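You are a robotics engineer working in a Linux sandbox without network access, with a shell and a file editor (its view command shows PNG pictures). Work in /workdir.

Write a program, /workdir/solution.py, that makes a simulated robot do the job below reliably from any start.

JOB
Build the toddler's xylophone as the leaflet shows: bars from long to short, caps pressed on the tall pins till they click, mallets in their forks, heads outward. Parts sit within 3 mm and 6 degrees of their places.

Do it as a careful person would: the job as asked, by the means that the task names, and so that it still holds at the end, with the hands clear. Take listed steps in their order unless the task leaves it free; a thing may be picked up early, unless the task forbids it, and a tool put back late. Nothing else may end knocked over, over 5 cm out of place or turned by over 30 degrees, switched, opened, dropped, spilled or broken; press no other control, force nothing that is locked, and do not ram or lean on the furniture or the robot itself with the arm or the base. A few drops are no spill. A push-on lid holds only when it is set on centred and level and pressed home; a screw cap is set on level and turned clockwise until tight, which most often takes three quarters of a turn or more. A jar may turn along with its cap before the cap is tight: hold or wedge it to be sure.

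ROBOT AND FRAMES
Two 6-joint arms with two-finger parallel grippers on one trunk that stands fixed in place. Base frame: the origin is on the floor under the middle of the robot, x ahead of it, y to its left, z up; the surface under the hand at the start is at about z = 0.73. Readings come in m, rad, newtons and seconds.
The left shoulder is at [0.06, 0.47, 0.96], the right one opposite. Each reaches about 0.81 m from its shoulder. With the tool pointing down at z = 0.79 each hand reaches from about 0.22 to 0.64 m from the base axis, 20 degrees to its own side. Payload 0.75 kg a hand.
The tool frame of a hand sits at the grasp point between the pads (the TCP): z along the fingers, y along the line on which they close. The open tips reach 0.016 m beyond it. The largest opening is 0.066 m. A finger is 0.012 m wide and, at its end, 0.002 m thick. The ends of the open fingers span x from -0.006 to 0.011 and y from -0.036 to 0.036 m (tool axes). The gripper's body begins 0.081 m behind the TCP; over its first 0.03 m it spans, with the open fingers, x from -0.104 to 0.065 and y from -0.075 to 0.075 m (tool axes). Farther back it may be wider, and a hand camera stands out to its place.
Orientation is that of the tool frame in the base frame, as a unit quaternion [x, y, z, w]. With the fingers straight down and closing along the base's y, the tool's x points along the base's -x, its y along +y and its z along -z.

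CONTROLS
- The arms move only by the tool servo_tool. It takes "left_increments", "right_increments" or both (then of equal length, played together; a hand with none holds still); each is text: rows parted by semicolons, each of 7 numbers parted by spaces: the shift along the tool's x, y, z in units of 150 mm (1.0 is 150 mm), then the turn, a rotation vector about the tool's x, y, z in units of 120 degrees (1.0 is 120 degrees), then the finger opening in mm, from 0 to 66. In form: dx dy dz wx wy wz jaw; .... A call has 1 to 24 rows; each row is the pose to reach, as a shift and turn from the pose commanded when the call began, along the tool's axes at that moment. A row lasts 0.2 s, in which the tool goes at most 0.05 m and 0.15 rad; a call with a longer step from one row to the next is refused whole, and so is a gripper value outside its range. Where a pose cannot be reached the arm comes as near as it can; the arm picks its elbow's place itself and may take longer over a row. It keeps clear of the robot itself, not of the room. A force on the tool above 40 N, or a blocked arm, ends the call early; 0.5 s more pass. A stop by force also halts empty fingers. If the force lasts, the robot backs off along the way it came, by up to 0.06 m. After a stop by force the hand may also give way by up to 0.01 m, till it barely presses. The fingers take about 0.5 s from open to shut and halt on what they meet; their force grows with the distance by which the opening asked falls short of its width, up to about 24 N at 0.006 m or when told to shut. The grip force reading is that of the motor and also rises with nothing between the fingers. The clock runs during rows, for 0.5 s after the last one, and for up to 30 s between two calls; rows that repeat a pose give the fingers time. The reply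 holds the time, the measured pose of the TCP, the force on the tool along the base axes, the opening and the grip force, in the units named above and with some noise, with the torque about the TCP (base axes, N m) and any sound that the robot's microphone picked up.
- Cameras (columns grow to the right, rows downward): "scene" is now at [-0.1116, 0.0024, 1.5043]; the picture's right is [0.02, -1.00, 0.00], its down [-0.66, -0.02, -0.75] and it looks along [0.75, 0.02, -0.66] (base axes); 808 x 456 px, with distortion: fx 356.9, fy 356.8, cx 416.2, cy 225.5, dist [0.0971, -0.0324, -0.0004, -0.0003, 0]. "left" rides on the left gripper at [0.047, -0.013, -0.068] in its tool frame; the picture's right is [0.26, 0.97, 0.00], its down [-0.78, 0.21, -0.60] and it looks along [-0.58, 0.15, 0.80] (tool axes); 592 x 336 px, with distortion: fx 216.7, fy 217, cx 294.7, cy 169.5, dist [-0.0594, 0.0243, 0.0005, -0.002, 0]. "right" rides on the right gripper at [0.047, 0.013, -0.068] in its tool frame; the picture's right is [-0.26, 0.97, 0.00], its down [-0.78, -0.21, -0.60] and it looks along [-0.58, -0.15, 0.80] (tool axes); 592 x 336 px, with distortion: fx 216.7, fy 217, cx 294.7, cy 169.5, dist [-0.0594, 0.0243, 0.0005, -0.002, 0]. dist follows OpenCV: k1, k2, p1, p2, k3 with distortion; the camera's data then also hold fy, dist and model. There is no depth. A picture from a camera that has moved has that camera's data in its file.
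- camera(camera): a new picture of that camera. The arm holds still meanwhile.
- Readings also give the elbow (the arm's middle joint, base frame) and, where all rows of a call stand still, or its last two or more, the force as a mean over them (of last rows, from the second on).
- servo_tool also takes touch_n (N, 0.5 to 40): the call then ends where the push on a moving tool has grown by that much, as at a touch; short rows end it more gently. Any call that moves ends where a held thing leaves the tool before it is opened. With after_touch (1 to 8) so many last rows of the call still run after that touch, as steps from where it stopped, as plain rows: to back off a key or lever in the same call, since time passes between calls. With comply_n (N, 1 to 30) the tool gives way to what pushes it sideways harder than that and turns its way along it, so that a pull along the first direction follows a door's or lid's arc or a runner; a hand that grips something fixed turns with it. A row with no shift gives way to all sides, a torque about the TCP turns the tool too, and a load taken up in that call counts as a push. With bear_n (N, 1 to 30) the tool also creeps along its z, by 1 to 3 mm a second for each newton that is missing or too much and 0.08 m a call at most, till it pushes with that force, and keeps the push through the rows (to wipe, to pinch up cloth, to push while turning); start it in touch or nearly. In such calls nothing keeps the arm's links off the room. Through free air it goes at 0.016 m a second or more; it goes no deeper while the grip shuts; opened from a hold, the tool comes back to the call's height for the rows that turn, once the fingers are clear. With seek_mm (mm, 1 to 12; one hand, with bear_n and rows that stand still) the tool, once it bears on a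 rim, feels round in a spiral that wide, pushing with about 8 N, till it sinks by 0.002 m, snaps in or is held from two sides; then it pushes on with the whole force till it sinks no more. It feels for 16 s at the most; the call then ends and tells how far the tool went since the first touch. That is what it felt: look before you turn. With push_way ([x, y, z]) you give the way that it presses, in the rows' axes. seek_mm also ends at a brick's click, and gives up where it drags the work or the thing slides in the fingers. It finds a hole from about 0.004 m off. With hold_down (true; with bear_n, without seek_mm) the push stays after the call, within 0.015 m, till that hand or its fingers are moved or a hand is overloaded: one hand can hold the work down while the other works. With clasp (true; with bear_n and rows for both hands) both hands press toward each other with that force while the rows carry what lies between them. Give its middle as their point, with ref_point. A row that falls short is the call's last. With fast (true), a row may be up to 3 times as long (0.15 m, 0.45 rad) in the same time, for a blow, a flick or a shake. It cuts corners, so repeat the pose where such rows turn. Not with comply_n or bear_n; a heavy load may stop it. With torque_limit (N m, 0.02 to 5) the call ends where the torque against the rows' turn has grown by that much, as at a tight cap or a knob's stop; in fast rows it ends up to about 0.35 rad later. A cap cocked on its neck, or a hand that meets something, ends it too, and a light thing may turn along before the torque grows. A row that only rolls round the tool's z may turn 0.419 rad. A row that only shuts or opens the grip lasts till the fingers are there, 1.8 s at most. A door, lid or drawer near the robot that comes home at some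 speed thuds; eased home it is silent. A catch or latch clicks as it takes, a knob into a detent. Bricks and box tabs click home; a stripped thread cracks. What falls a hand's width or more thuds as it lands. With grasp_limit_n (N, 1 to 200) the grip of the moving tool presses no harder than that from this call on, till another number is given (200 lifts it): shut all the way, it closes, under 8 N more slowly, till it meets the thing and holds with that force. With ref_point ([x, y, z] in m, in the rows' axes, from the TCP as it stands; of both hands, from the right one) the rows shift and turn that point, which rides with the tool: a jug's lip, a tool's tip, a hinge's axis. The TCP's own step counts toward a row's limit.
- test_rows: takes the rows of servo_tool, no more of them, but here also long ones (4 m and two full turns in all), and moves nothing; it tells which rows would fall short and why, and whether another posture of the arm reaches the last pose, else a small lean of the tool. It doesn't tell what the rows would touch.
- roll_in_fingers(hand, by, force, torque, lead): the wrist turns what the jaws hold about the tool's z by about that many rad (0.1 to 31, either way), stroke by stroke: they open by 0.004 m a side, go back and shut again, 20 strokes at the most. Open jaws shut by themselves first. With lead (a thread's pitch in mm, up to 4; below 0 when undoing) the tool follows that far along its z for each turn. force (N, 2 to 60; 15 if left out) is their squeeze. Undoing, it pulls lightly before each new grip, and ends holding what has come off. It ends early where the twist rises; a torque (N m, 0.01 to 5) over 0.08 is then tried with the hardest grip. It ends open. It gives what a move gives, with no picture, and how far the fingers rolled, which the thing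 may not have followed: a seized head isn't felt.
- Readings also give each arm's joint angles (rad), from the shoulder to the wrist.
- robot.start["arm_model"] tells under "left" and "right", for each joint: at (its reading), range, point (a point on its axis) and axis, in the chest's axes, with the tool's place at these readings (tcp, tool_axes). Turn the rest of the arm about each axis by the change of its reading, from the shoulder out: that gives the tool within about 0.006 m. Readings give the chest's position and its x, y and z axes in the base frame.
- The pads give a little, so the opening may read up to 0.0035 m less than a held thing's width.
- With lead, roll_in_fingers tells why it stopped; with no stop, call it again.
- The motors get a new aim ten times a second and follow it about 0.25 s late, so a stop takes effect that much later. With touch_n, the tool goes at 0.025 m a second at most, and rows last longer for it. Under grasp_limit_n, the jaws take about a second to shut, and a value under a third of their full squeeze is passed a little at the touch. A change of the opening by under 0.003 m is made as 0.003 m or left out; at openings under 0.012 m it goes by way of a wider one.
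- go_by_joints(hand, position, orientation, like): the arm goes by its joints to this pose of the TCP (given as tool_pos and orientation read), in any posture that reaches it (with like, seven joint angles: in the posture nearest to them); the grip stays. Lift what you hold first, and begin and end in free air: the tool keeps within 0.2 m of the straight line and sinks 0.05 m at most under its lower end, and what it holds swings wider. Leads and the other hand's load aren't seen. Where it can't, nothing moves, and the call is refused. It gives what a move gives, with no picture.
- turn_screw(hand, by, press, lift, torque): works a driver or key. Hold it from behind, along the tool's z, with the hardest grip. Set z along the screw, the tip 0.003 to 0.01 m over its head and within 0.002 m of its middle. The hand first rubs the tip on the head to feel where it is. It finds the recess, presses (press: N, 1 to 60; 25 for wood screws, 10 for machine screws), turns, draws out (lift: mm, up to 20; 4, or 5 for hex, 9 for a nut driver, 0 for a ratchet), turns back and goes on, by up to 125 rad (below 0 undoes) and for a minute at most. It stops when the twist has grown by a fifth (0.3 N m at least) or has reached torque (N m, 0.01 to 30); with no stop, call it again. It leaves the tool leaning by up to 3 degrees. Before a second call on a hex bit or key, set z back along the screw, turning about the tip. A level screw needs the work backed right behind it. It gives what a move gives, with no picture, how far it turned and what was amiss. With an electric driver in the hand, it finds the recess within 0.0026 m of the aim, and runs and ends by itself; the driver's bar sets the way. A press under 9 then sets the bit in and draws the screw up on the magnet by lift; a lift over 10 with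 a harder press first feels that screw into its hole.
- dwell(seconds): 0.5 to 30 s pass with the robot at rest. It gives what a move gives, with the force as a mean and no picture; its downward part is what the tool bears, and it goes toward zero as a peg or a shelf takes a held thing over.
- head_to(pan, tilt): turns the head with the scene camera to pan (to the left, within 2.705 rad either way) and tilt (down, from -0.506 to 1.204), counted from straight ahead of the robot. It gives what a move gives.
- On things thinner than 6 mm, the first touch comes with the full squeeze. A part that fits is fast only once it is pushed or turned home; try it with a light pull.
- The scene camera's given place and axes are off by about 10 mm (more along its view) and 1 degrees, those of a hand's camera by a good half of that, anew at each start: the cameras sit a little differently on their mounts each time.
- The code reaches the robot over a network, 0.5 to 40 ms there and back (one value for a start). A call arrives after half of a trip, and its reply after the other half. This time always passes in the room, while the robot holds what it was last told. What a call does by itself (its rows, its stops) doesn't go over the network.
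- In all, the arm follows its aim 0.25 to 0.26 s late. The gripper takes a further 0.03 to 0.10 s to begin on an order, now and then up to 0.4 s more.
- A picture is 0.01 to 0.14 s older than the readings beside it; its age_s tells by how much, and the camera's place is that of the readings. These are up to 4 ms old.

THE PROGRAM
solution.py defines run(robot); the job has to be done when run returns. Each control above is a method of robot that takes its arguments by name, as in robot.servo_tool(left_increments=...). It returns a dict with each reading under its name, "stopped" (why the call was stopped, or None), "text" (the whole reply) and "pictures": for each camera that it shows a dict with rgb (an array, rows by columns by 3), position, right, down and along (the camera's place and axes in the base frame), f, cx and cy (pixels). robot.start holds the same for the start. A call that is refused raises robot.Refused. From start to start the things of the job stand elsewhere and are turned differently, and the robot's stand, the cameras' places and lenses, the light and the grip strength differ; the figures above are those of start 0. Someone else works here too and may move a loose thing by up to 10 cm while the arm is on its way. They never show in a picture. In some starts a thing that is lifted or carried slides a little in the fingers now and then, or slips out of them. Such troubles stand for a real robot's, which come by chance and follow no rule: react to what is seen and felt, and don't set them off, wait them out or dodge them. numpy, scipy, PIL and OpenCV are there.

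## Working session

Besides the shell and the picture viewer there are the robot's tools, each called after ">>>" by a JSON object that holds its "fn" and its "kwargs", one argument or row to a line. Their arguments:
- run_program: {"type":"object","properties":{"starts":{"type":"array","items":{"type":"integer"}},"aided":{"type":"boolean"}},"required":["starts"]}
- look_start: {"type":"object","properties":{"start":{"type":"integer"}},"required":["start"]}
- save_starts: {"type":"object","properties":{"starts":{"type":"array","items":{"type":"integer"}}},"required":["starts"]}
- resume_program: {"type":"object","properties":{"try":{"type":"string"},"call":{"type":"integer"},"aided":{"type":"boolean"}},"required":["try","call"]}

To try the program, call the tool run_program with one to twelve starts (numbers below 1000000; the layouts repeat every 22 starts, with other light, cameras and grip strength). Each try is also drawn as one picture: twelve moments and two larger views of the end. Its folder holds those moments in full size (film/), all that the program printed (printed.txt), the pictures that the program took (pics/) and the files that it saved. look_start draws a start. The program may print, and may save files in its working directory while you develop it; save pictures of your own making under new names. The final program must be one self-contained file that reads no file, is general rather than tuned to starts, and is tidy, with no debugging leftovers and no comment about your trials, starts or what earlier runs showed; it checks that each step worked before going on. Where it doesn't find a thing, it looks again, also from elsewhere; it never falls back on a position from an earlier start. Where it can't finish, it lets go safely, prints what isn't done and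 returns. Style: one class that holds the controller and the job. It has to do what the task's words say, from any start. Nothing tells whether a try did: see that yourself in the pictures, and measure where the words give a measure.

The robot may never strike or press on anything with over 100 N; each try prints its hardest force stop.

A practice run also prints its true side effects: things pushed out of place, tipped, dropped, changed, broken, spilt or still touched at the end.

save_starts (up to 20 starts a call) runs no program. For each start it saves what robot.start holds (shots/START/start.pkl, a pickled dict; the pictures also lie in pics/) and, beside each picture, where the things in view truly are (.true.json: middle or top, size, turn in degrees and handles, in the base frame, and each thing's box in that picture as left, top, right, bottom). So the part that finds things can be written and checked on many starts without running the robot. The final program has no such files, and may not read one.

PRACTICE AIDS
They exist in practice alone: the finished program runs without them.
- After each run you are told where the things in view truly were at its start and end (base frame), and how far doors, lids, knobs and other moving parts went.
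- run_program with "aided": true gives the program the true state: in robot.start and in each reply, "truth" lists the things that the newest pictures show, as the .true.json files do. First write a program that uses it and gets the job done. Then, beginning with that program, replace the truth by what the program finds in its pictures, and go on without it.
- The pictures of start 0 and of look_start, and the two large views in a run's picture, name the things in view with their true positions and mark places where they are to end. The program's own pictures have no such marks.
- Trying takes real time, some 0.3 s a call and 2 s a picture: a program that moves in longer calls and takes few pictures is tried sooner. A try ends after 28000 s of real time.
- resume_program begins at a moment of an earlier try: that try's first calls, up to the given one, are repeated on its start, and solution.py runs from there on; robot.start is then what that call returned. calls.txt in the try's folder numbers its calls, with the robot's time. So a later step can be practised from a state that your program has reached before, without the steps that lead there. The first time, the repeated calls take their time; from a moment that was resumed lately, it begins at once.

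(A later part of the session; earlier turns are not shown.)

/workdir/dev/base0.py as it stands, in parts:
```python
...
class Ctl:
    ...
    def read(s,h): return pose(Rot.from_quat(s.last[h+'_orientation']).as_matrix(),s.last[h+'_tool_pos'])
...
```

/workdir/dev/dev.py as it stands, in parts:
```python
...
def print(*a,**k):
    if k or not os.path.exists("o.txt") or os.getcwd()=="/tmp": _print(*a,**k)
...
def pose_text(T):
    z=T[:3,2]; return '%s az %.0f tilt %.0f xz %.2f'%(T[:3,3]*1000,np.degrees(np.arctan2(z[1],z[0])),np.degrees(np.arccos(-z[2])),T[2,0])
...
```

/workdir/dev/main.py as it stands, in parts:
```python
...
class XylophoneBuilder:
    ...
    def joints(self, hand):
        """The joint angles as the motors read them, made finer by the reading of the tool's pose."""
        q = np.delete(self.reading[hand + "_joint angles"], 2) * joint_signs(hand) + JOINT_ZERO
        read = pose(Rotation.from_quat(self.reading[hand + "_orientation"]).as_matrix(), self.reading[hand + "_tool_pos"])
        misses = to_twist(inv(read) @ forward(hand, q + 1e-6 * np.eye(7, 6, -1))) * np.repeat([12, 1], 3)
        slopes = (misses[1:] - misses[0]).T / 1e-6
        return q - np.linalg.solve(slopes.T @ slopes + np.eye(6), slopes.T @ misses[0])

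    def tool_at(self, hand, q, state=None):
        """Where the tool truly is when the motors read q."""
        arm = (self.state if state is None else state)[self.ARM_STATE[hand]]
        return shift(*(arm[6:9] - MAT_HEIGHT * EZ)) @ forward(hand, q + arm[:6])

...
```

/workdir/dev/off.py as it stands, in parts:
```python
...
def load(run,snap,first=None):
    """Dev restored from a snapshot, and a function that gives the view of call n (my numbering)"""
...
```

View /workdir/v/a.png

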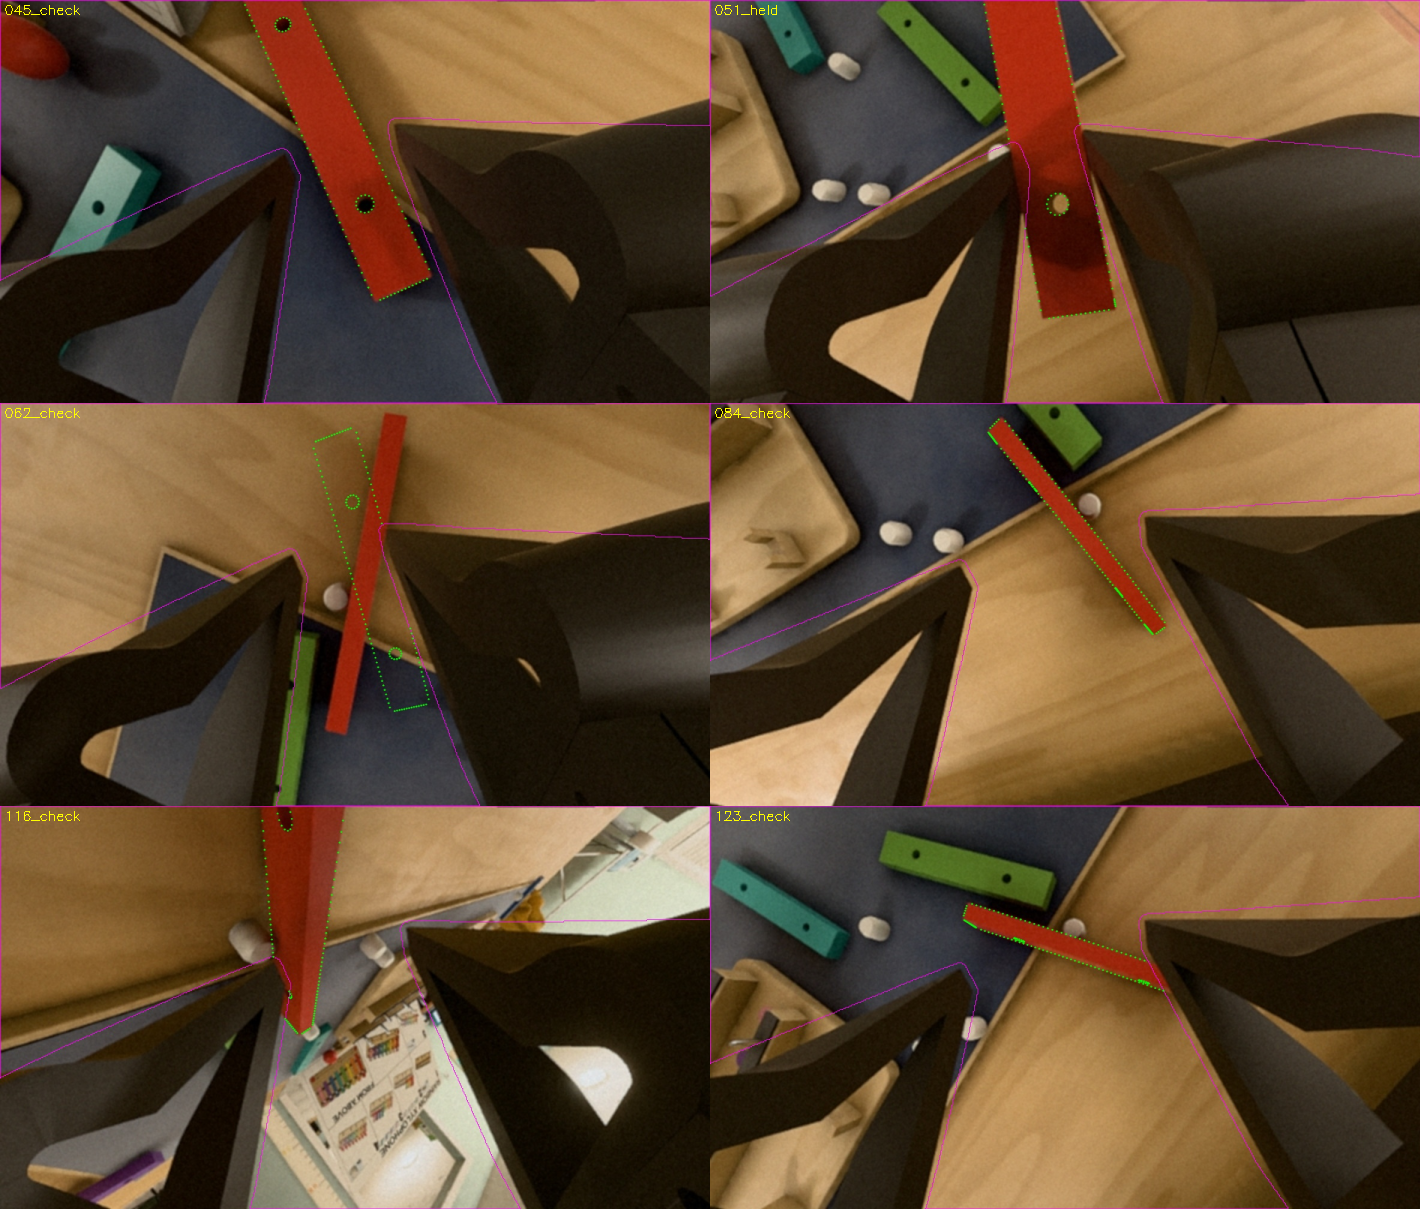

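```bash
cd /workdir && python3 - <<'E'
import pickle,numpy as np,glob,collections,re
L=pickle.load(open('runs/021_start1/log.pkl','rb'))
for n in (49,50,52,53):
    l=L[n-1]; print(n,[x for x in l[2]['text'].split('\n') if not x.startswith(('left','chest','head'))]); print()
C=collections.Counter()
for f in sorted(glob.glob('runs/021*/log.pkl')):
    for i,l in enumerate(pickle.load(open(f,'rb'))):
        for x in l[2]['text'].split('\n'):
            if not re.match(r'(left|right|chest|head|clock|heard|stops so)',x): 
                k=re.sub(r'[-\d.]+','#',x)[:230]; C[k]+=1
                if C[k]==1: print(f,i+1)
for k,v in C.items(): print(v,k)
E
```

```text
49 ['clock: 93.3', 'right_tool_pos: [0.4139, -0.3567, 0.8811]', 'right_orientation: [-0.438, 0.868, -0.196, 0.125]', 'right_contact_force: [2.0, 0.9, 0.0]', 'right_torque: [-0.05, 0.01, -0.03]', 'right_grip_width: 0.0232', 'right_gripper_force: 21.6', 'right_joint angles: [0.524, 0.101, 0.0, 2.169, -0.632, 0.735, 0.038]', 'right_elbow: [0.1381, -0.4251, 1.2521]', "right joints allow a turn about the tool's z of: [2.967, -2.967]"]

50 ['clock: 96.8', 'right_tool_pos: [0.3054, -0.4013, 0.8379]', 'right_orientation: [0.924, -0.099, 0.363, 0.068]', 'right_contact_force: [-1.2, -0.7, 0.5]', 'right_torque: [0.02, 0.05, -0.03]', 'right_grip_width: 0.0232', 'right_gripper_force: 22.0', 'right_joint angles: [0.761, -0.04, 0.0, 2.808, -1.658, 0.642, -0.637]', 'right_elbow: [0.094, -0.437, 1.262]', "right hand out of reach, approached as far as the arm can: row 15 (row 15: the arm would meet the robot's body; short by 0.029 m and 0.017 rad)", "right joints allow a turn about the tool's z of: [3.665, 0.0]"]

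52 ['clock: 99.0', 'right_tool_pos: [0.3101, -0.3525, 0.8302]', 'right_orientation: [0.939, 0.058, 0.338, 0.016]', 'right_contact_force: [0.6, 0.6, 1.2]', 'right_torque: [0.02, 0.04, 0.04]', 'right_grip_width: 0.0232', 'right_gripper_force: 21.6', 'right_joint angles: [0.754, -0.021, 0.0, 2.768, -1.881, 0.468, -0.721]', 'right_elbow: [0.099, -0.433, 1.261]', "right hand out of reach, approached as far as the arm can: row 8 (row 8: the arm would meet the robot's body; short by 0.005 m and 0.017 rad)", "right joints allow a turn about the tool's z of: [3.665, 0.0]"]

53 ['clock: 99.9', 'right_tool_pos: [0.3097, -0.3543, 0.8292]', 'right_orientation: [0.94, 0.052, 0.336, 0.018]', 'right_contact_force: [0.0, -0.9, 0.4]', 'right_torque: [-0.01, 0.04, 0.0]', 'right_grip_width: 0.0232', 'right_gripper_force: 21.9', 'right_joint angles: [0.754, -0.017, 0.0, 2.768, -1.871, 0.471, -0.719]', 'right_elbow: [0.1, -0.4331, 1.261]', "right hand out of reach, approached as far as the arm can: row 2 (row 2: the arm would meet the robot's body; short by 0.004 m and 0.017 rad)", "right joints allow a turn about the tool's z of: [3.665, 0.0]"]

runs/021_start1/log.pkl 5
runs/021_start1/log.pkl 119
runs/021_start11/log.pkl 593
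1334 taken
2 stopped in row # (right hand): the force on the tool passed its limit at # N (the readings are from after the stop); the commanded pose is now the measured one
2 stopped in row # (right hand): the held thing left the tool; the commanded pose is now the measured one
```

```bash
cd /workdir && grep -c "" /dev/null; python3 - <<'E'
import pickle,numpy as np,glob,collections,re
for f in sorted(glob.glob('runs/0[12]*/log.pkl')):
    for i,l in enumerate(pickle.load(open(f,'rb'))):
        for x in l[2].get('text','').split('\n'):
            if 'out of reach' in x: 
                h=x.split()[0]; print(f[5:16],i+1,x[:5],x[58:170],l[2][h+'_tool_pos'],np.delete(l[2][h+'_joint angles'],2))
E
cat > dev/t27.py <<'E'
exec(open('/workdir/dev/off.py').read())
s,view=load('runs/021_start1','runs/021_start1/s/fill_39.pkl')
s.reading=s.L[47][2]; print(np.degrees(s.joints('right')))
for n in (48,49,50,51): print(n+1,np.degrees(s.L[n][3]['right']))
q=s.L[50][3]['right']; print(pose_text(s.tool_at('right',q)))
E
python3 dev/t27.py
```

```text
0
011_start0/ 26 left  row 2 (row 2: joint 2 at its end (1 is at the shoulder); short by 0.003 m and 0.0 rad) [0.5617, 0.0183, 0.8463] [ 0.876  1.237  0.312 -0.532  1.257 -2.196]
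020_start0/ 269 left  row 14 (row 14: the arm would meet the robot's body; short by 0.016 m and 0.035 rad) [0.3259, 0.3506, 0.8348] [ 0.756  0.019  2.735 -1.913  0.534 -0.298]
021_start1/ 50 right  row 15 (row 15: the arm would meet the robot's body; short by 0.029 m and 0.017 rad) [0.3054, -0.4013, 0.8379] [ 0.761 -0.04   2.808 -1.658  0.642 -0.637]
021_start1/ 52 right  row 8 (row 8: the arm would meet the robot's body; short by 0.005 m and 0.017 rad) [0.3101, -0.3525, 0.8302] [ 0.754 -0.021  2.768 -1.881  0.468 -0.721]
021_start1/ 53 right  row 2 (row 2: the arm would meet the robot's body; short by 0.004 m and 0.017 rad) [0.3097, -0.3543, 0.8292] [ 0.754 -0.017  2.768 -1.871  0.471 -0.719]
021_start1/ 54 right  row 2 (row 2: the arm would meet the robot's body; short by 0.004 m and 0.017 rad) [0.3096, -0.3543, 0.8291] [ 0.754 -0.017  2.768 -1.871  0.471 -0.719]
021_start1/ 55 right  row 2 (row 2: the arm would meet the robot's body; short by 0.003 m and 0.017 rad) [0.3095, -0.3544, 0.829] [ 0.754 -0.016  2.768 -1.871  0.471 -0.719]
021_start1/ 56 right  row 2 (row 2: the arm would meet the robot's body; short by 0.005 m and 0.017 rad) [0.3094, -0.3545, 0.829] [ 0.754 -0.016  2.768 -1.871  0.471 -0.719]
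021_start1/ 57 right  row 2 (row 2: the arm would meet the robot's body; short by 0.004 m and 0.017 rad) [0.3094, -0.3545, 0.8289] [ 0.754 -0.016  2.768 -1.871  0.471 -0.719]
021_start4/ 822 right  row 11 (row 11: the arm would meet the robot's body; short by 0.009 m and 0.0 rad) [0.2921, -0.3337, 0.7982] [ 0.721  0.066  2.707 -1.731  0.262 -0.4  ]
021_start4/ 823 right  row 7 (row 7: the arm would meet the robot's body; short by 0.007 m and 0.017 rad) [0.2689, -0.325, 0.7887] [ 0.723  0.068  2.731 -1.782  0.152 -0.672]
021_start4/ 824 right  row 1 (row 1: the arm would meet the robot's body; short by 0.003 m and 0.052 rad) [0.269, -0.325, 0.7888] [ 0.723  0.068  2.731 -1.78   0.152 -0.674]
021_start4/ 825 right  row 2 (row 2: the arm would meet the robot's body; short by 0.004 m and 0.035 rad) [0.2693, -0.3249, 0.7888] [ 0.723  0.068  2.73  -1.78   0.152 -0.674]
021_start4/ 826 right  row 2 (row 2: the arm would meet the robot's body; short by 0.004 m and 0.07 rad) [0.2695, -0.3247, 0.7889] [ 0.723  0.068  2.73  -1.78   0.152 -0.674]
021_start4/ 827 right  row 2 (row 2: the arm would meet the robot's body; short by 0.004 m and 0.07 rad) [0.2696, -0.3246, 0.789] [ 0.723  0.068  2.73  -1.78   0.152 -0.674]
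021_start4/ 829 right  row 3 (row 3: joint 6 at its end (1 is at the shoulder); short by 0.01 m and 0.087 rad) [0.236, -0.2789, 0.8656] [ 0.873 -0.281  2.649 -0.157  0.386 -2.985]
[  2.5  74.7  34.8  30.   51.5 115.7]
49 [  2.3  72.   35.   30.2  51.3 115.8]
50 [ 30.2  15.4 113.4 -36.5  42.    1.8]
51 [  40.7   31.3  147.1 -126.5   39.9   -1.5]
52 [  40.7   31.3  147.1 -126.5   39.9   -1.5]
[ 315.3 -395.6   31.5] az -14 tilt 41 xz 0.65
```

```bash
cd /workdir && awk '$1>=165 && $1<=190' runs/021_start4/o.txt | grep -v "KEY\|  frame" | cut -c1-150; grep "found teal" runs/021_start4/o.txt;  echo; awk '$1>=88 && $1<=165' runs/021_start21/o.txt | grep -v "  frame" | cut -c1-150; echo;  awk '$1>=39 && $1<=50' runs/021_start2/o.txt | grep -v "  frame" | grep red| cut -c1-150; awk '$1>=80 && $1<=92' runs/021_start11/o.txt | grep orange| cut -c1-150; python3 dev/t16.py 13 14 18 | grep "START\|purple\|pink\|green" | cut -c1-200
```

```text
166 284   verify green bar [0.7 0.9 0.1 0.7 1.  0.5] 1.00 142
166 284 DONE the green bar
169 292   check teal bar [ 544.7 -512.8   -3.6    0.1   -0.2  177.3] d [0.9 1.  0. ] 1.00 150
169 292 SETBACK no hand can take the teal bar there
171 296   check teal bar [ 544.6 -512.8   -3.8    0.2   -0.1  177.2] d [-0.2  0.  -0.3] 1.00 150
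171 296 SETBACK no hand can take the teal bar there
174 304   check teal bar [ 545.4 -514.4   -3.1    0.4   -0.1  177.2] d [ 0.9 -1.5  0.6] 0.99 139
174 304 route teal bar right rest [280.    0.   -3.5   0.    0.  120. ] cost 5.94 [ 585.6 -516.3   11.3] az 176 tilt 5 xz 0.09 lee 0.25
176 308   check teal bar [ 544.7 -514.1   -2.7    0.5   -0.2  177. ] d [-0.8  0.2  0.4] 1.00 87
180 314   check teal bar [ 544.6 -513.9   -3.     0.8   -0.3  177. ] d [-0.   0.2 -0.2] 1.00 85
182 318   gripped w 23.2 short -0.6 [-0.4 -0.   0.9]
183 319 route teal bar right rest [280.    0.   -3.5   0.    0.  120. ] cost 1.37 [300.2 -35.1  10.2] az 120 tilt 5 xz 0.09 lee 0.43
185 323   held d [-1.   0.8  1. ] [ 0.7 -0.2  1. ] 1.00 57
190 331 route teal bar right final cost 0.06 [282.4  -4.6   7.7] az 120 tilt 30 xz 0.50 lee 0.42
39 58 found teal bar [ 543.8 -513.9   -4.     0.1   -0.3  177. ] 0.98 147

90 161   check orange bar [717.2 313.8   5.   18.1  16.   96.5] d [ 0.3 -2.1  0.3] 0.97 159
96 172   check orange bar [718.1 313.5   5.1  18.   16.1  96.4] d [ 0.9 -0.2  0.1] 0.94 147
100 178   gripped w 0.0 short 3.3 [ 5.1 -0.  -1.5]
102 181 SETBACK the orange bar isn't in the grip
106 188 found orange bar [745.  329.3  -4.    2.1   5.4 100.4] 0.97 142
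108 192   check orange bar [746.1 329.4  -4.7  -4.7  -3.5 100.5] d [ 1.2  0.1 -0.8] 0.95 117
108 192 route orange bar left rest [280.    0.   -3.5  -0.    0.   60. ] cost 18.69 [742.7 350.9   9.2] az -37 tilt 41 xz -0.66 lee 0.00
110 196   check orange bar [746.  326.2  -2.2  -0.2   0.3 100.5] d [-0.1 -3.2  2.5] 0.97 131
118 212   check orange bar [748.6 324.3  -3.   -0.2   0.3 100.3] d [ 2.6 -2.  -0.8] 0.98 58
125 226   check orange bar None
125 226 SETBACK the orange bar isn't as it was
127 230 found orange bar [745.5 328.6  -4.2  -0.2  -0.1 100.8] 0.96 127
129 232   check orange bar [745.8 329.5  -2.7  -0.2  -0.1 100.7] d [0.3 0.9 0.9] 0.94 134
129 232 route orange bar left final cost 14.87 [739.8 344.2   6.6] az -37 tilt 40 xz 0.64 lee 0.00
132 238   check orange bar [745.6 327.   -2.8  -0.6  -0.2 100.4] d [-0.1 -2.5 -0.1] 0.99 140
140 254   check orange bar None
140 254 found orange bar [757.3 313.4  -2.3  -0.4   0.2 112. ] 0.97 117
140 254 SETBACK the orange bar isn't as it was
144 263   check orange bar [757.1 316.3  -5.4  -0.8   0.1 112.6] d [-0.2  2.8 -3.1] 0.91 116
144 263 route orange bar left rest [280.    0.   -3.5  -0.    0.   60. ] cost 13.23 [738.1 363.6   9.6] az -37 tilt 41 xz -0.65 lee 0.03
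146 267   check orange bar [757.3 312.9  -2.1  -0.7   0.  112.3] d [ 0.2 -3.3  2.2] 0.99 105
150 273   check orange bar [756.9 312.9  -2.5  -0.6   0.1 112.3] d [-0.4 -0.  -0.4] 1.00 93
152 276   gripped w 23.1 short -0.6 [-0.9 -0.   1.4]
153 278 route orange bar left rest [280.  120.   -3.5  -0.   -0.   45. ] cost 1.85 [314.7 154.7  10.5] az -135 tilt 40 xz -0.64 lee 0.49
155 283   held d [-1.4  1.7 -1.5] [-1.5 -0.4 -1.9] 0.96 100
160 291 route orange bar left final cost 0.01 [286.7 122.7   7.7] az -135 tilt 30 xz 0.50 lee 0.49
162 296   check orange bar [284.  120.2  -4.5  -0.1  -0.3  44.6] d [ 1.1  1.2 -1. ] 1.00 156

39 58 found red bar [ 595.7 -276.3    5.8   -0.2    0.1    1.7] 0.91 154
39 58 route red bar right rest [ 280.  -120.    -3.5   -0.    -0.   -90. ] cost 1.32 [ 591.4 -276.3   17.9] az 1 tilt 25 xz 0.42 lee 0.25
41 73   check red bar None
41 73 found red bar [ 553.  -279.8    6.    -0.5   -0.4    1.8] 0.86 139
41 73 SETBACK the red bar isn't as it was
42 75 route red bar right rest [ 280.   -60.    -3.5    0.    -0.  -120. ] cost 1.10 [ 549.5 -279.8   18.8] az 0 tilt 20 xz 0.35 lee 0.27
44 77   check red bar None
44 77 found red bar [ 504.4 -283.2    6.1    0.1   -0.4    1.7] 0.75 110
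44 77 SETBACK the red bar isn't as it was
45 78 route red bar right rest [ 280.   -60.    -3.5    0.    -0.  -120. ] cost 1.11 [ 507.7 -283.1   19. ] az -179 tilt 20 xz 0.33 lee 0.24
47 83   check red bar [ 503.  -283.4    7.3    0.5   -0.     1.8] d [-1.4 -0.2  1.2] 0.91 137
80 132 route orange bar left final cost 0.05 [581.2 254.4  17.5] az -3 tilt 25 xz 0.42 lee 0.22
82 135   check orange bar [586.7 253.1   5.6  -0.1  -0.7 176.9] d [ 1.1 -1.1  0.1] 1.00 144
85 139   check orange bar None
85 139 found orange bar [637.7 251.1   5.4  -0.1   0.  177.2] 1.00 82
85 139 SETBACK the orange bar isn't as it was
86 140 route orange bar left final cost 0.02 [633.3 251.3  17.5] az -3 tilt 25 xz 0.42 lee 0.27
88 142   check orange bar [637.3 251.3   5.4  -0.2   0.1 177.2] d [-0.4  0.2 -0.1] 1.00 134
91 146   check orange bar [637.  251.    4.8  -0.2   0.2 177.1] d [-0.3 -0.3 -0.6] 1.00 129
START 13
   green  0.7s  r 2.2 (592,-382 az-1 t20 l0.18)sk0 u5>(282,-2 az135 t20 l0.38) r 1.0 (291,-11 az135 t35 l0.34)sk0 u-5>(534,-13 az0 t35 l0.10)Traceback (most recent call last):
  File "/workdir/dev/t16.py", line 31, in <module>
    a=holds[r.hand][1][r.grip]; b=r.T@part.grips[r.grip]
            ^^^^^^
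AttributeError: 'NoneType' object has no attribute 'hand'
```

```bash
cd /workdir && wc -l src/* && cat src/a_geometry.py src/b_models.py
```

```text
  173 src/a_geometry.py
  319 src/b_models.py
  313 src/c_vision.py
  342 src/d_control.py
  183 src/e_survey.py
  107 src/f_plan.py
  241 src/g_job.py
  109 src/h_run.py
 1787 total
"""Builds the toy xylophone: bars on the pins, caps on the tall pins, mallets in the forks.

The arms' readings are calibrated against the xylophone's frame, and every part is measured
with a hand camera before it is gripped and again in the grip. Lengths are in metres; the
world's axes are those of the robot's base, with z counted from the top of the mat.
"""
from contextlib import suppress
from functools import partial
from itertools import product
from types import SimpleNamespace

import cv2
import numpy as np
from scipy import ndimage
from scipy.spatial.transform import Rotation

MM = 0.001
DEG = np.pi / 180
EX, EY, EZ = np.eye(3)


# ---------------------------------------------------------------- poses

def turn(vector):
    return Rotation.from_rotvec(vector).as_matrix()


def about(axis, angle):
    return turn(np.multiply.outer(angle, axis))


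def pose(rotation, position):
    shape = np.broadcast_shapes(np.shape(rotation)[:-2], np.shape(position)[:-1])
    T = np.zeros(shape + (4, 4))
    T[..., :3, :3], T[..., :3, 3], T[..., 3, 3] = rotation, position, 1
    return T


def shift(x=0.0, y=0.0, z=0.0):
    return pose(np.eye(3), [x, y, z])


def flat(x, y, z, yaw):
    return pose(about(EZ, yaw), [x, y, z])


def heading(T):
    return np.arctan2(T[1, 0], T[0, 0])


def inv(T):
    return np.linalg.inv(T)


def apply(T, points):
    return np.asarray(points) @ np.swapaxes(T[..., :3, :3], -1, -2) + (
        T[:3, 3] if T.ndim == 2 else T[..., None, :3, 3])


def from_twist(x):
    return pose(turn(x[..., 3:]), x[..., :3])


def to_twist(T):
    return np.concatenate([T[..., :3, 3], Rotation.from_matrix(T[..., :3, :3]).as_rotvec()], -1)


def stride(poses):
    """The steps from pose to pose, as shares of what a plain row of the servo may be."""
    steps = to_twist(inv(poses[:-1]) @ poses[1:])
    return np.maximum(length(steps[:, :3]) / 0.05, length(steps[:, 3:]) / 0.15)


def length(v):
    return np.linalg.norm(v, axis=-1)


def unit(v):
    return v / np.maximum(length(v), 1e-12)[..., None]


def grid(*axes):
    """All combinations of the values, one to a row."""
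    return np.stack(np.meshgrid(*axes, indexing="ij"), -1).reshape(-1, len(axes))


def lack(value, ample):
    """A cost that rises from 0 to 1 as the value falls from ample to nothing, and is endless below that."""
    return np.where(value > 0, (1 - np.minimum(value / ample, 1)) ** 2, np.inf)


def spread(millimetres, degrees):
    """Covariance of a pose from its standard deviations."""
    return np.diag(np.r_[np.ones(3) * millimetres * MM, np.ones(3) * degrees * DEG] ** 2)


def spread_in(R, millimetres, degrees):
    """The same in a thing's own axes R, from standard deviations along the outer axes."""
    both = np.kron(np.eye(2), R[:3, :3])
    return both.T @ spread(np.array(millimetres), np.array(degrees)) @ both


def leaning(azimuth, tilt):
    """The tool's axes when it leans by tilt toward azimuth, with its camera on top."""
    return about(EZ, azimuth) @ about(EY, -np.asarray(tilt)) @ np.diag([1.0, -1.0, -1.0])


# ---------------------------------------------------------------- the arms

HANDS = ("left", "right")
SIDE = {"left": 1, "right": -1}
SHOULDER = {"left": np.array([0.06, 0.47, 0.96]), "right": np.array([0.06, -0.47, 0.96])}
UPPER_ARM, FOREARM, HAND_LENGTH = 0.3059, 0.3, 0.2
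JOINT_LOW = np.array([-1.7, -1.0, 0.22, -2.2, 0.25, -3.0])
JOINT_HIGH = np.array([1.7, 1.40, 2.7, 2.2, 2.1, 3.0])
JOINT_SPARE = np.array([0.1, 0.014, 0.12, 0.3, 0.15, 0.04])      # beyond the working range, short of the stops
JOINT_STIFFNESS = np.array([280, 280, 250, 85, 70, 70])          # N m per rad
JOINT_ZERO = np.array([0, 0.1974, -0.1974, 0, 0, 0])
MOUNT = {"left": from_twist(np.r_[0.0474, -0.013, -0.0677, np.radians([-31.15, -23.96, 72.41])]),
         "right": from_twist(np.r_[0.0474, 0.013, -0.0677, np.radians([-25.7, -33.38, 100.81])])}


def joint_signs(hand):
    return np.where([1, 0, 0, 1, 0, 1], -SIDE[hand], 1)


def forward(hand, q):
    """The tool's pose in the base frame. The joints turn about z, y, y, z, y, z in turn."""
    upper = about(EZ, q[..., 0]) @ about(EY, q[..., 1])
    fore = upper @ about(EY, q[..., 2])
    tool = fore @ about(EZ, q[..., 3]) @ about(EY, q[..., 4]) @ about(EZ, q[..., 5])
    reach = UPPER_ARM * upper[..., 2] + FOREARM * fore[..., 2] + HAND_LENGTH * tool[..., 2]
    return pose(tool, SHOULDER[hand] + reach)


def inverse(hand, T):
    """Joint angles for a tool pose, elbow up. Out of reach, the elbow's angle is negative."""
    wrist = T[..., :3, 3] - HAND_LENGTH * T[..., :3, 2] - SHOULDER[hand]
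    waist = np.arctan2(wrist[..., 1], wrist[..., 0])
    cosine = ((wrist ** 2).sum(-1) - UPPER_ARM ** 2 - FOREARM ** 2) / (2 * UPPER_ARM * FOREARM)
    elbow = np.arccos(np.clip(cosine, -1, 1)) - np.maximum(cosine - 1, 0)
    shoulder = (np.arctan2(length(wrist[..., :2]), wrist[..., 2])
                - np.arctan2(FOREARM * np.sin(elbow), UPPER_ARM + FOREARM * np.cos(elbow)))
    R = about(EY, -shoulder - elbow) @ about(EZ, -waist) @ T[..., :3, :3]
    return np.stack([waist, shoulder, elbow, np.arctan2(R[..., 1, 2], R[..., 0, 2]),
                     np.arccos(np.clip(R[..., 2, 2], -1, 1)), np.arctan2(R[..., 2, 1], -R[..., 2, 0])], -1)


def leeway(q):
    """How far the joints are from the ends of their working range."""
    return np.minimum(q - JOINT_LOW, JOINT_HIGH - q).min(-1)


def sagging(q):
    """By how much each joint's trail is scaled: the shoulder's grows with the arm's outreach."""
    scale = np.ones_like(q)
    scale[..., 1] = np.maximum(0.3, (np.sin(q[..., 1]) + np.sin(q[..., 1] + q[..., 2])) / 1.85)
    return scale


def raised(hand, q, height):
    """Joint angles for the tool that much higher, and drawn in a little."""
    T = forward(hand, q)
    inward = unit((SHOULDER[hand] - T[:3, 3]) * [1, 1, 0])
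    above = inverse(hand, shift(*(height * (EZ + 0.25 * inward))) @ T)
    above[5] = q[5] + (above[5] - q[5] + np.pi) % (2 * np.pi) - np.pi
    return np.clip(above, JOINT_LOW, JOINT_HIGH)


def lookout(hand, spot):
    azimuth, tilt, x, y, z = spot
    return pose(leaning(SIDE[hand] * azimuth * DEG, tilt * DEG), [x, SIDE[hand] * y, z])


# ---------------------------------------------------------------- shapes of the things
# The frame's own axes: x away from the robot, y to the left, origin under the plate's middle.

MAT_HEIGHT, TABLE, MAT_BORDER = 0.739, -9 * MM, 7 * MM
PLATE_NEAR, PLATE_FAR, PLATE_HALF_WIDTH = -91.1 * MM, 93 * MM, 185 * MM
PLATE_BOTTOM, PLATE_TOP = 2.2 * MM, 14.2 * MM
BAR_NAMES = ("red", "orange", "yellow", "green", "teal", "blue", "purple", "pink")
BAR_LENGTH = 0.16 * 2 ** (-np.array([0, 2, 4, 5, 7, 9, 11, 12]) / 24)
BAR_WIDTH, BAR_THICKNESS, HOLE_RADIUS = 24 * MM, 11 * MM, 3.5 * MM
HOLE_OFFSET = 0.276 * BAR_LENGTH
SLOT_X, SLOT_Y = 33.4 * MM, (3.5 - np.arange(8)) * 44 * MM
DOT_RADIUS = 8.7 * MM
RAILS = ((70.85 * MM, 0.0435), (-3.93 * MM, -0.0443))        # x at the middle, and slope
RAIL_TOP, RAIL_HALF_LENGTH, FELT_HALF_WIDTH = 32.9 * MM, 175.8 * MM, 6 * MM
BAR_SEAT, TALL_PIN, SHORT_PIN = RAIL_TOP + 6.5 * MM, RAIL_TOP + 22 * MM, RAIL_TOP + 16 * MM
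CAP_RADIUS, CAP_HEIGHT, CAP_SEAT = 8 * MM, 14 * MM, RAIL_TOP + 20 * MM
FORK_X, FORK_Y, FORK_SEAT = -74.5 * MM, (35 * MM, 135 * MM), 15.5 * MM
HEAD_Y, HEAD_RADIUS, HANDLE_RADIUS, HANDLE_LENGTH = 165.3 * MM, 13 * MM, 6.05 * MM, 148 * MM

WOOD = np.array([185.0, 150.0, 100.0])
DOT_COLOURS = np.array([[170, 35, 20], [205, 115, 15], [195, 160, 30], [80, 125, 40],
                        [45, 125, 105], [45, 80, 120], [110, 60, 120], [195, 125, 115]], float)
BAR_HUES = np.array([9, 27.5, 44.4, 88, 167, 208.5, 292, 359])
BAR_SATURATIONS = np.array([0.86, 0.82, 0.71, 0.59, 0.54, 0.42, 0.34, 0.31])
BAR_CHROMAS = np.array([145, 160, 150, 72, 68, 60, 42, 62])


def box(T, half):
    return SimpleNamespace(T=T, half=np.asarray(half, float))


def moved(T, boxes):
    return [box(T @ b.T, b.half) for b in boxes]


TRUNK_PLATE = box(shift(), [0.19, 1, 0.11])


def leaflet_box(mat):
    """The leaflet stands behind the mat's middle and leans back."""
    return box(mat.T @ pose(about(EY, 15 * DEG), [mat.half[0] + 5 * MM, 0, 0]) @ shift(0.03, 0, 0.13), [0.03, 0.19, 0.14])


def fork_boxes(x, y, floor):
    return [box(shift(x, y, floor + 11 * MM), np.array([12.5, 5, 11]) * MM)]


def frame_boxes():
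    boxes = [box(shift(3 * MM, 0, PLATE_TOP / 2), [94 * MM, PLATE_HALF_WIDTH, PLATE_TOP / 2])]
    for x, slope in RAILS:
        boxes.append(box(flat(x, 0, RAIL_TOP / 2, -slope), [7 * MM, RAIL_HALF_LENGTH, RAIL_TOP / 2]))
    for y, offset in zip(SLOT_Y, HOLE_OFFSET):
        for x, top in ((SLOT_X + offset, TALL_PIN), (SLOT_X - offset, SHORT_PIN)):
            boxes.append(box(shift(x, y, (top + RAIL_TOP) / 2), [2.5 * MM, 2.5 * MM, (top - RAIL_TOP) / 2]))
    for y in FORK_Y:
        boxes += fork_boxes(FORK_X, y, PLATE_TOP) + fork_boxes(FORK_X, -y, PLATE_TOP)
    return boxes


def bar_boxes(index):
    return [box(np.eye(4), [BAR_LENGTH[index] / 2, BAR_WIDTH / 2, BAR_THICKNESS / 2])]


def cap_boxes():
    return [box(np.eye(4), [0.9 * CAP_RADIUS, 0.9 * CAP_RADIUS, CAP_HEIGHT / 2])]


def mallet_boxes():
    """The mallet's origin is the middle of its head; the handle points along -x."""
    return [box(np.eye(4), [0.9 * HEAD_RADIUS] * 3),
            box(shift(-HANDLE_LENGTH / 2), [HANDLE_LENGTH / 2, HANDLE_RADIUS, HANDLE_RADIUS])]


def corners_of(boxes):
    return np.array([apply(b.T, grid(*[(-1, 1)] * 3) * b.half) for b in boxes])


def finger_pieces(jaw):
    """The fingers as convex pieces of eight corners each, in the tool's axes, tips first."""
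    # Each cut: z, the x of its lower side, and x and y of its upper inner and outer corner.
    cuts = np.array([[16, -1, 9.1, -0.2, 9.1, 2], [-16, -12.4, 19, 2.5, 15.8, 15.7],
                     [-45, -22.6, 27, 5.5, 21.5, 30], [-72, -27, 27, 10, 24, 36]]) * MM
    rings = np.stack([cuts[:, [1, 3, 0]], cuts[:, [1, 5, 0]], cuts[:, [2, 3, 0]], cuts[:, [4, 5, 0]]], 1) + jaw / 2 * EY
    return np.array([rings[k:k + 2].reshape(8, 3) * [1, side, 1] for k in range(3) for side in (1, -1)])


def body_pieces(hand):
    """The rest of the hand, a little larger than life: rail, motor, wrist, camera and camera block."""
    spans = np.array([[[-30, 30], [-79, 79], [-105, -69]], [[-30, 30], [-28, 28], [-150, -100]],
                      [[-45, 45], [-45, 45], [-240, -140]], [[25, 65], [0, 26 * SIDE[hand]], [-88, -62]],
                      [[-85, -25], [-15, 15], [-145, -115]]]) * MM
    block = box(pose(about(EY, 25 * DEG), np.array([-88, 0, -117]) * MM), np.array([24, 24, 17]) * MM)
    return np.concatenate([[grid(*span) for span in spans], corners_of([block])])


def clearances(pieces, poses, boxes, enough=0.04):
    """For each pose, the least gap between the convex pieces and the boxes (by separating axes)."""
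    back = inv(np.array([b.T for b in boxes]))
    halves = np.array([b.half for b in boxes])
    ends = np.array([(a, a + bit) for bit in (1, 2, 4) for a in range(8) if not a & bit]).T
    gaps = np.full(len(poses), enough)
    for first in range(0, len(poses), 50):
        corners = apply(back @ poses[first:first + 50, None], pieces.reshape(-1, 3))
        corners = corners.reshape(corners.shape[:2] + pieces.shape)
        rough = (np.maximum(corners.min(3), -corners.max(3)) - halves[:, None]).max(-1)
        at, which, piece = np.nonzero(rough < enough)
        near = corners[at, which, piece]
        edges = near[:, ends[1]] - near[:, ends[0]]
        faces = np.cross(edges[:, [0, 3, 4, 7, 0, 3]], edges[:, [4, 7, 8, 11, 8, 11]])
        axes = unit(np.concatenate([faces] + [np.cross(edges, axis) for axis in (EX, EY, EZ)], 1) + 1e-12)
        spans = axes @ np.swapaxes(near, 1, 2)
        fine = np.maximum(spans.min(2), -spans.max(2)) - (abs(axes) * halves[which, None]).sum(-1)
        np.minimum.at(gaps, first + at, np.maximum(fine.max(1, initial=-1), rough[at, which, piece]))
    return gaps


# ---------------------------------------------------------------- outlines for fitting
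# An outline has a row for each point: its place, the edge's direction, the way out of the thing,
# and the mix of colours that grows outward (zeros where any change of colour will do).

def edge(a, b, outward, mix=(0, 0, 0), step=4 * MM):
    a, b = np.asarray(a, float), np.asarray(b, float)
    count = max(2, int(length(b - a) / step))
    points = a + np.outer((np.arange(count) + 0.5) / count, b - a)
    return np.c_[points, np.tile(np.r_[unit(b - a), outward, mix], (count, 1))]


def ring(centre, radius, mix=(0, 0, 0), count=16):
    angle = np.arange(count) * 2 * np.pi / count
    out = np.c_[np.cos(angle), np.sin(angle), 0 * angle]
    return np.c_[centre + radius * out, np.cross(EZ, out), out, np.tile(mix, (count, 1))]


def carried(outline, T):
    rows = (outline.reshape(-1, 4, 3) @ T[:3, :3].T).reshape(-1, 12)
    return np.c_[rows[:, :3] + T[:3, 3], rows[:, 3:9], outline[:, 9:]]


def frame_outline(seated, eye):
    """The frame's edges and dots, with the parts that are on it."""
    rows = [carried(part.outline(apply(inv(part.seat), eye)), part.seat)[::2] for part in seated]
    widening = RAILS[0][1] * PLATE_HALF_WIDTH
    corners = np.array([[PLATE_FAR - widening, -PLATE_HALF_WIDTH, 0], [PLATE_FAR + widening, PLATE_HALF_WIDTH, 0],
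                        [PLATE_NEAR, PLATE_HALF_WIDTH, 0], [PLATE_NEAR, -PLATE_HALF_WIDTH, 0]])
    for a, b in zip(corners, np.roll(corners, -1, 0)):
        rounded, out = 12 * MM * unit(b - a), np.cross(unit(b - a), EZ)
        level = EZ * (PLATE_TOP if (eye - a) @ out < 0 else PLATE_BOTTOM)
        rows.append(edge(a + rounded + level, b - rounded + level, out, (-0.8, -0.2, 0.3)))
    for x, slope in RAILS:
        middle, along = np.array([x, 0, RAIL_TOP]), RAIL_HALF_LENGTH * np.array([slope, 1, 0])
        for side in (1, -1):
            across = side * FELT_HALF_WIDTH * EX
            rows.append(edge(middle + across - along, middle + across + along, side * EX, (0.6, 0.4, 0)))
            end = middle + side * along
            rows.append(edge(end - 4 * MM * EX, end + 4 * MM * EX, side * EY, (0.6, 0.4, 0), 2 * MM))
    for y, colour in zip(SLOT_Y, DOT_COLOURS):
        mix = WOOD - colour
        rows.append(ring([SLOT_X, y, PLATE_TOP], DOT_RADIUS, unit(mix - 0.7 * WOOD * (mix @ WOOD) / (WOOD @ WOOD))))
    return np.vstack(rows)


def finger_outline(jaw, eye):
    rows, lighter = [], (0.5, 0.3, 0.4)
    for side in (1, -1):
        def at(x, y, z):
            return np.array([x * MM, side * (jaw / 2 + y * MM), z * MM])
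        rows.append(edge(at(9.5, 2.67, 14.1), at(14.26, 12.9, -9.6), EX, lighter, 1.3 * MM))
        if side * eye[1] < jaw / 2 - 2 * MM:
            rows.append(edge(at(-1.7, 0.11, 13.2), at(-16.44, 4.22, -27.7), -EX, lighter, 1.8 * MM))
            rows.append(edge(at(7.2, -0.17, 16), at(1.3, -0.17, 16), EZ, lighter, 0.9 * MM))
    return np.vstack(rows)


def bar_outline(index, eye):
    half = np.array([BAR_LENGTH[index], BAR_WIDTH, BAR_THICKNESS]) / 2
    rows = []
    for along, first, second in ((0, 1, 2), (1, 2, 0), (2, 0, 1)):
        for signs in grid((1, -1), (1, -1)):
            out = np.zeros(3)
            out[[first, second]] = signs
            facing = (eye - out * half) * out > 0
            if facing.sum() == 1:
                reach = np.eye(3)[along] * (half - 1.5 * MM)
                rows.append(edge(out * half - reach, out * half + reach, out, step=(3 if along == 0 else 1.5) * MM))
    for end in (1, -1):
        rows.append(ring([end * HOLE_OFFSET[index], 0, np.copysign(half[2], eye[2])], HOLE_RADIUS, count=14))
    return np.vstack(rows)


def turned_outline(eye, profile, count, step):
    """The silhouette of a convex thing that is round about z. The profile gives radii and heights, upward."""
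    radii, heights = np.transpose(profile)
    faces = np.vstack([[0, -1], np.c_[np.diff(heights), -np.diff(radii)], [0, 1]])
    rows = []
    for k, (radius, z) in enumerate(profile):
        rim = ring([0, 0, z], radius, count=count)
        outs = [unit(rim[:, 6:9] * sideways + EZ * upward) for sideways, upward in faces[k:k + 2]]
        rim[:, 6:9] = unit(outs[0] + outs[1])
        rows.append(rim[np.not_equal(*[((eye - rim[:, :3]) * out).sum(1) > 0 for out in outs])])
    if length(eye[:2]) > radii[0]:
        for angle in np.arctan2(eye[1], eye[0]) + np.array([1, -1]) * np.arccos(radii[0] / length(eye[:2])):
            out = np.array([np.cos(angle), np.sin(angle), 0])
            rows.append(edge(radii[0] * out + heights[0] * EZ, radii[0] * out + heights[1] * EZ, out, step=step))
    return np.vstack(rows)


def cap_outline(eye):
    """A cap's hole is at its -z end; the other end is bevelled."""
    half = CAP_HEIGHT / 2
    rows = turned_outline(eye, ((CAP_RADIUS, -half), (CAP_RADIUS, half - 3 * MM), (0.8 * CAP_RADIUS, half)), 48, 2 * MM)
    close_above = length(eye) < 0.1 and unit(eye)[2] > 0.94
    return np.vstack([rows, ring(half * EZ, 0.8 * CAP_RADIUS, count=24)]) if close_above else rows


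def mallet_outline(eye):
    lying = about(EY, -90 * DEG)
    handle = turned_outline(eye @ lying, ((HANDLE_RADIUS, HEAD_RADIUS + 2 * MM), (HANDLE_RADIUS, HANDLE_LENGTH)), 20, 2.5 * MM)
    handle = handle[handle[:, 2] > HEAD_RADIUS + 2.5 * MM]
    red = 0.98 * HEAD_RADIUS
    sine = red / length(eye)
    head = ring([0, 0, red * sine], red * np.sqrt(1 - sine ** 2), (-0.6, 0.8, 0), 48)
    facing = turn(unit(np.cross(EZ, eye)) * np.arccos(unit(eye)[2]))
    return np.vstack([carried(handle, pose(lying, np.zeros(3))), carried(head, pose(facing, np.zeros(3)))])


# ---------------------------------------------------------------- the parts and their places
# A grip is the tool's pose in a part's axes. Each comes with a cost: 0 for the best of them.

PAD = np.array([4, 0, 13.5]) * MM        # the spot between the fingertips that is brought to a part's middle
TIP = np.array([0, 0, 16]) * MM          # the spot with which the shut fingers press
JAW_SPARE = 9 * MM
UPSIDE_DOWN = pose(about(EY, np.pi), np.zeros(3))


def bar_grips():
    along, tilt = grid(np.arange(-35, 46, 10) * MM, np.arange(-55, 56, 5) * DEG).T
    grips = pose(leaning(0 * tilt, tilt), np.outer(along, EX) + 1.5 * MM * EZ) @ shift(*-PAD)
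    return grips, ((along - 5 * MM) / 0.025) ** 2


def cap_grips():
    higher, tilt = grid((0, 3 * MM), np.arange(-180, 180, 5) * DEG).T
    return pose(leaning(0 * tilt, tilt), np.outer(higher * np.sign(np.cos(tilt)), EZ)) @ shift(*-PAD), 1.0 * (higher > 0)


def mallet_grips():
    on_handle = grid(np.arange(-65, -19, 5) * MM, (0, np.pi), np.arange(-55, 56, 5) * DEG)
    on_head = grid([0], np.arange(-90, 91, 6) * DEG, np.arange(-180, 180, 6) * DEG)
    along, azimuth, tilt = np.vstack([on_handle, on_head]).T
    grips = pose(leaning(azimuth, tilt), np.outer(along, EX)) @ shift(*(4 * MM * EZ - PAD))
    pieces = np.concatenate([finger_pieces(2 * HEAD_RADIUS), body_pieces("left"), body_pieces("right")])
    clear = (along < 0) | (clearances(pieces, grips, mallet_boxes()[1:]) > 3 * MM)
    return grips[clear], np.where(along < 0, 0, 1.5)[clear]


def new_part(kind, index=None):
    """A part's pose T is None while it is held or isn't known; its seat is its pose on the frame.

    Its symmetries are the turns that leave it as it is, its rests the ways that it can lie on a level,
    its tumbles the ways that it can have fallen, and its marks the points that have to meet the frame.
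    """
    part = SimpleNamespace(kind=kind, index=index, name=kind, T=None, seat=None, in_hand=None, failures=0)
    yaws = np.arange(0, 360, 15) * DEG
    if kind == "bar":
        part.name, part.boxes, part.outline = BAR_NAMES[index] + " bar", bar_boxes(index), partial(bar_outline, index)
        part.grips, part.costs = bar_grips()
        part.symmetries = pose(about(EZ, [0, np.pi]), np.zeros(3))
        part.rests = pose(about(EZ, yaws[:12]), EZ * BAR_THICKNESS / 2)
        part.tumbles = about(EX, np.arange(0, 180, 15) * DEG)
        part.marks = np.array([[end * HOLE_OFFSET[index], 0, -BAR_THICKNESS / 2] for end in (1, -1)])
    elif kind == "cap":
        part.boxes, part.outline = cap_boxes(), cap_outline
        part.grips, part.costs = cap_grips()
        part.symmetries = pose(about(EZ, yaws), np.zeros(3))
        part.rests = np.concatenate([[shift(z=CAP_HEIGHT / 2)], pose(about(EZ, yaws) @ about(EY, 90 * DEG), EZ * CAP_RADIUS)])
        part.tumbles = part.rests[[0, *range(1, 25, 2)], :3, :3]
        part.marks = np.array([[0, 0, -CAP_HEIGHT / 2]])
    else:
        part.boxes, part.outline = mallet_boxes(), mallet_outline
        part.grips, part.costs = mallet_grips()
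        part.symmetries = pose(about(EX, np.arange(0, 360, 6) * DEG), np.zeros(3))
        part.rests = pose(about(EZ, yaws) @ about(EY, (HANDLE_RADIUS - HEAD_RADIUS) / HANDLE_LENGTH), EZ * HEAD_RADIUS)
        part.tumbles = [np.eye(3)]
        part.marks = np.array([[y - HEAD_Y, 0, 0] for y in FORK_Y])
    return part


def width_in(part, grip):
    """How wide the fingers have to be to pass the part."""
    if part.kind == "mallet":
        return 2 * np.where(apply(grip, [PAD])[..., 0, 0] > -HEAD_RADIUS, HEAD_RADIUS, HANDLE_RADIUS)
    if part.kind == "cap":
        return np.full(grip.shape[:-2], 2 * CAP_RADIUS)
    skew = np.round(np.arcsin(abs(grip[..., 0, 1])) / (6 * DEG)) * 6 * DEG
    return BAR_WIDTH / np.cos(skew) + 26 * MM * np.tan(skew)


def askew(tools, skew):
    """The tool's poses with the fingertips levelled and turned about the vertical."""
    across = tools[..., :3, 1]
    middle = apply(tools, [PAD])[..., 0, :] - 11 * MM * tools[..., :3, 2] * [1, 1, 0]
    swing = about(EZ, skew) @ turn(np.cross(across, unit(across * [1, 1, 0])))
    return pose(swing, middle) @ pose(np.eye(3), -middle) @ tools


def new_places():
    """The places on the frame in the order of the leaflet."""
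    def place(kind, index, name, seat):
        return SimpleNamespace(kind=kind, index=index, name=name, seat=seat, part=None, clicked=False, done=False)

    bars = [place("bar", k, f"the {name} bar", shift(SLOT_X, SLOT_Y[k], BAR_SEAT))
            for k, name in enumerate(BAR_NAMES)]
    caps = [place("cap", k, f"the {name} bar's cap", shift(SLOT_X + HOLE_OFFSET[k], SLOT_Y[k], CAP_SEAT))
            for k, name in enumerate(BAR_NAMES)]
    mallets = [place("mallet", None, f"the {hand} mallet", flat(FORK_X, side * HEAD_Y, PLATE_TOP + FORK_SEAT, side * np.pi / 2))
               for hand, side in SIDE.items()]
    return bars + caps + mallets
```

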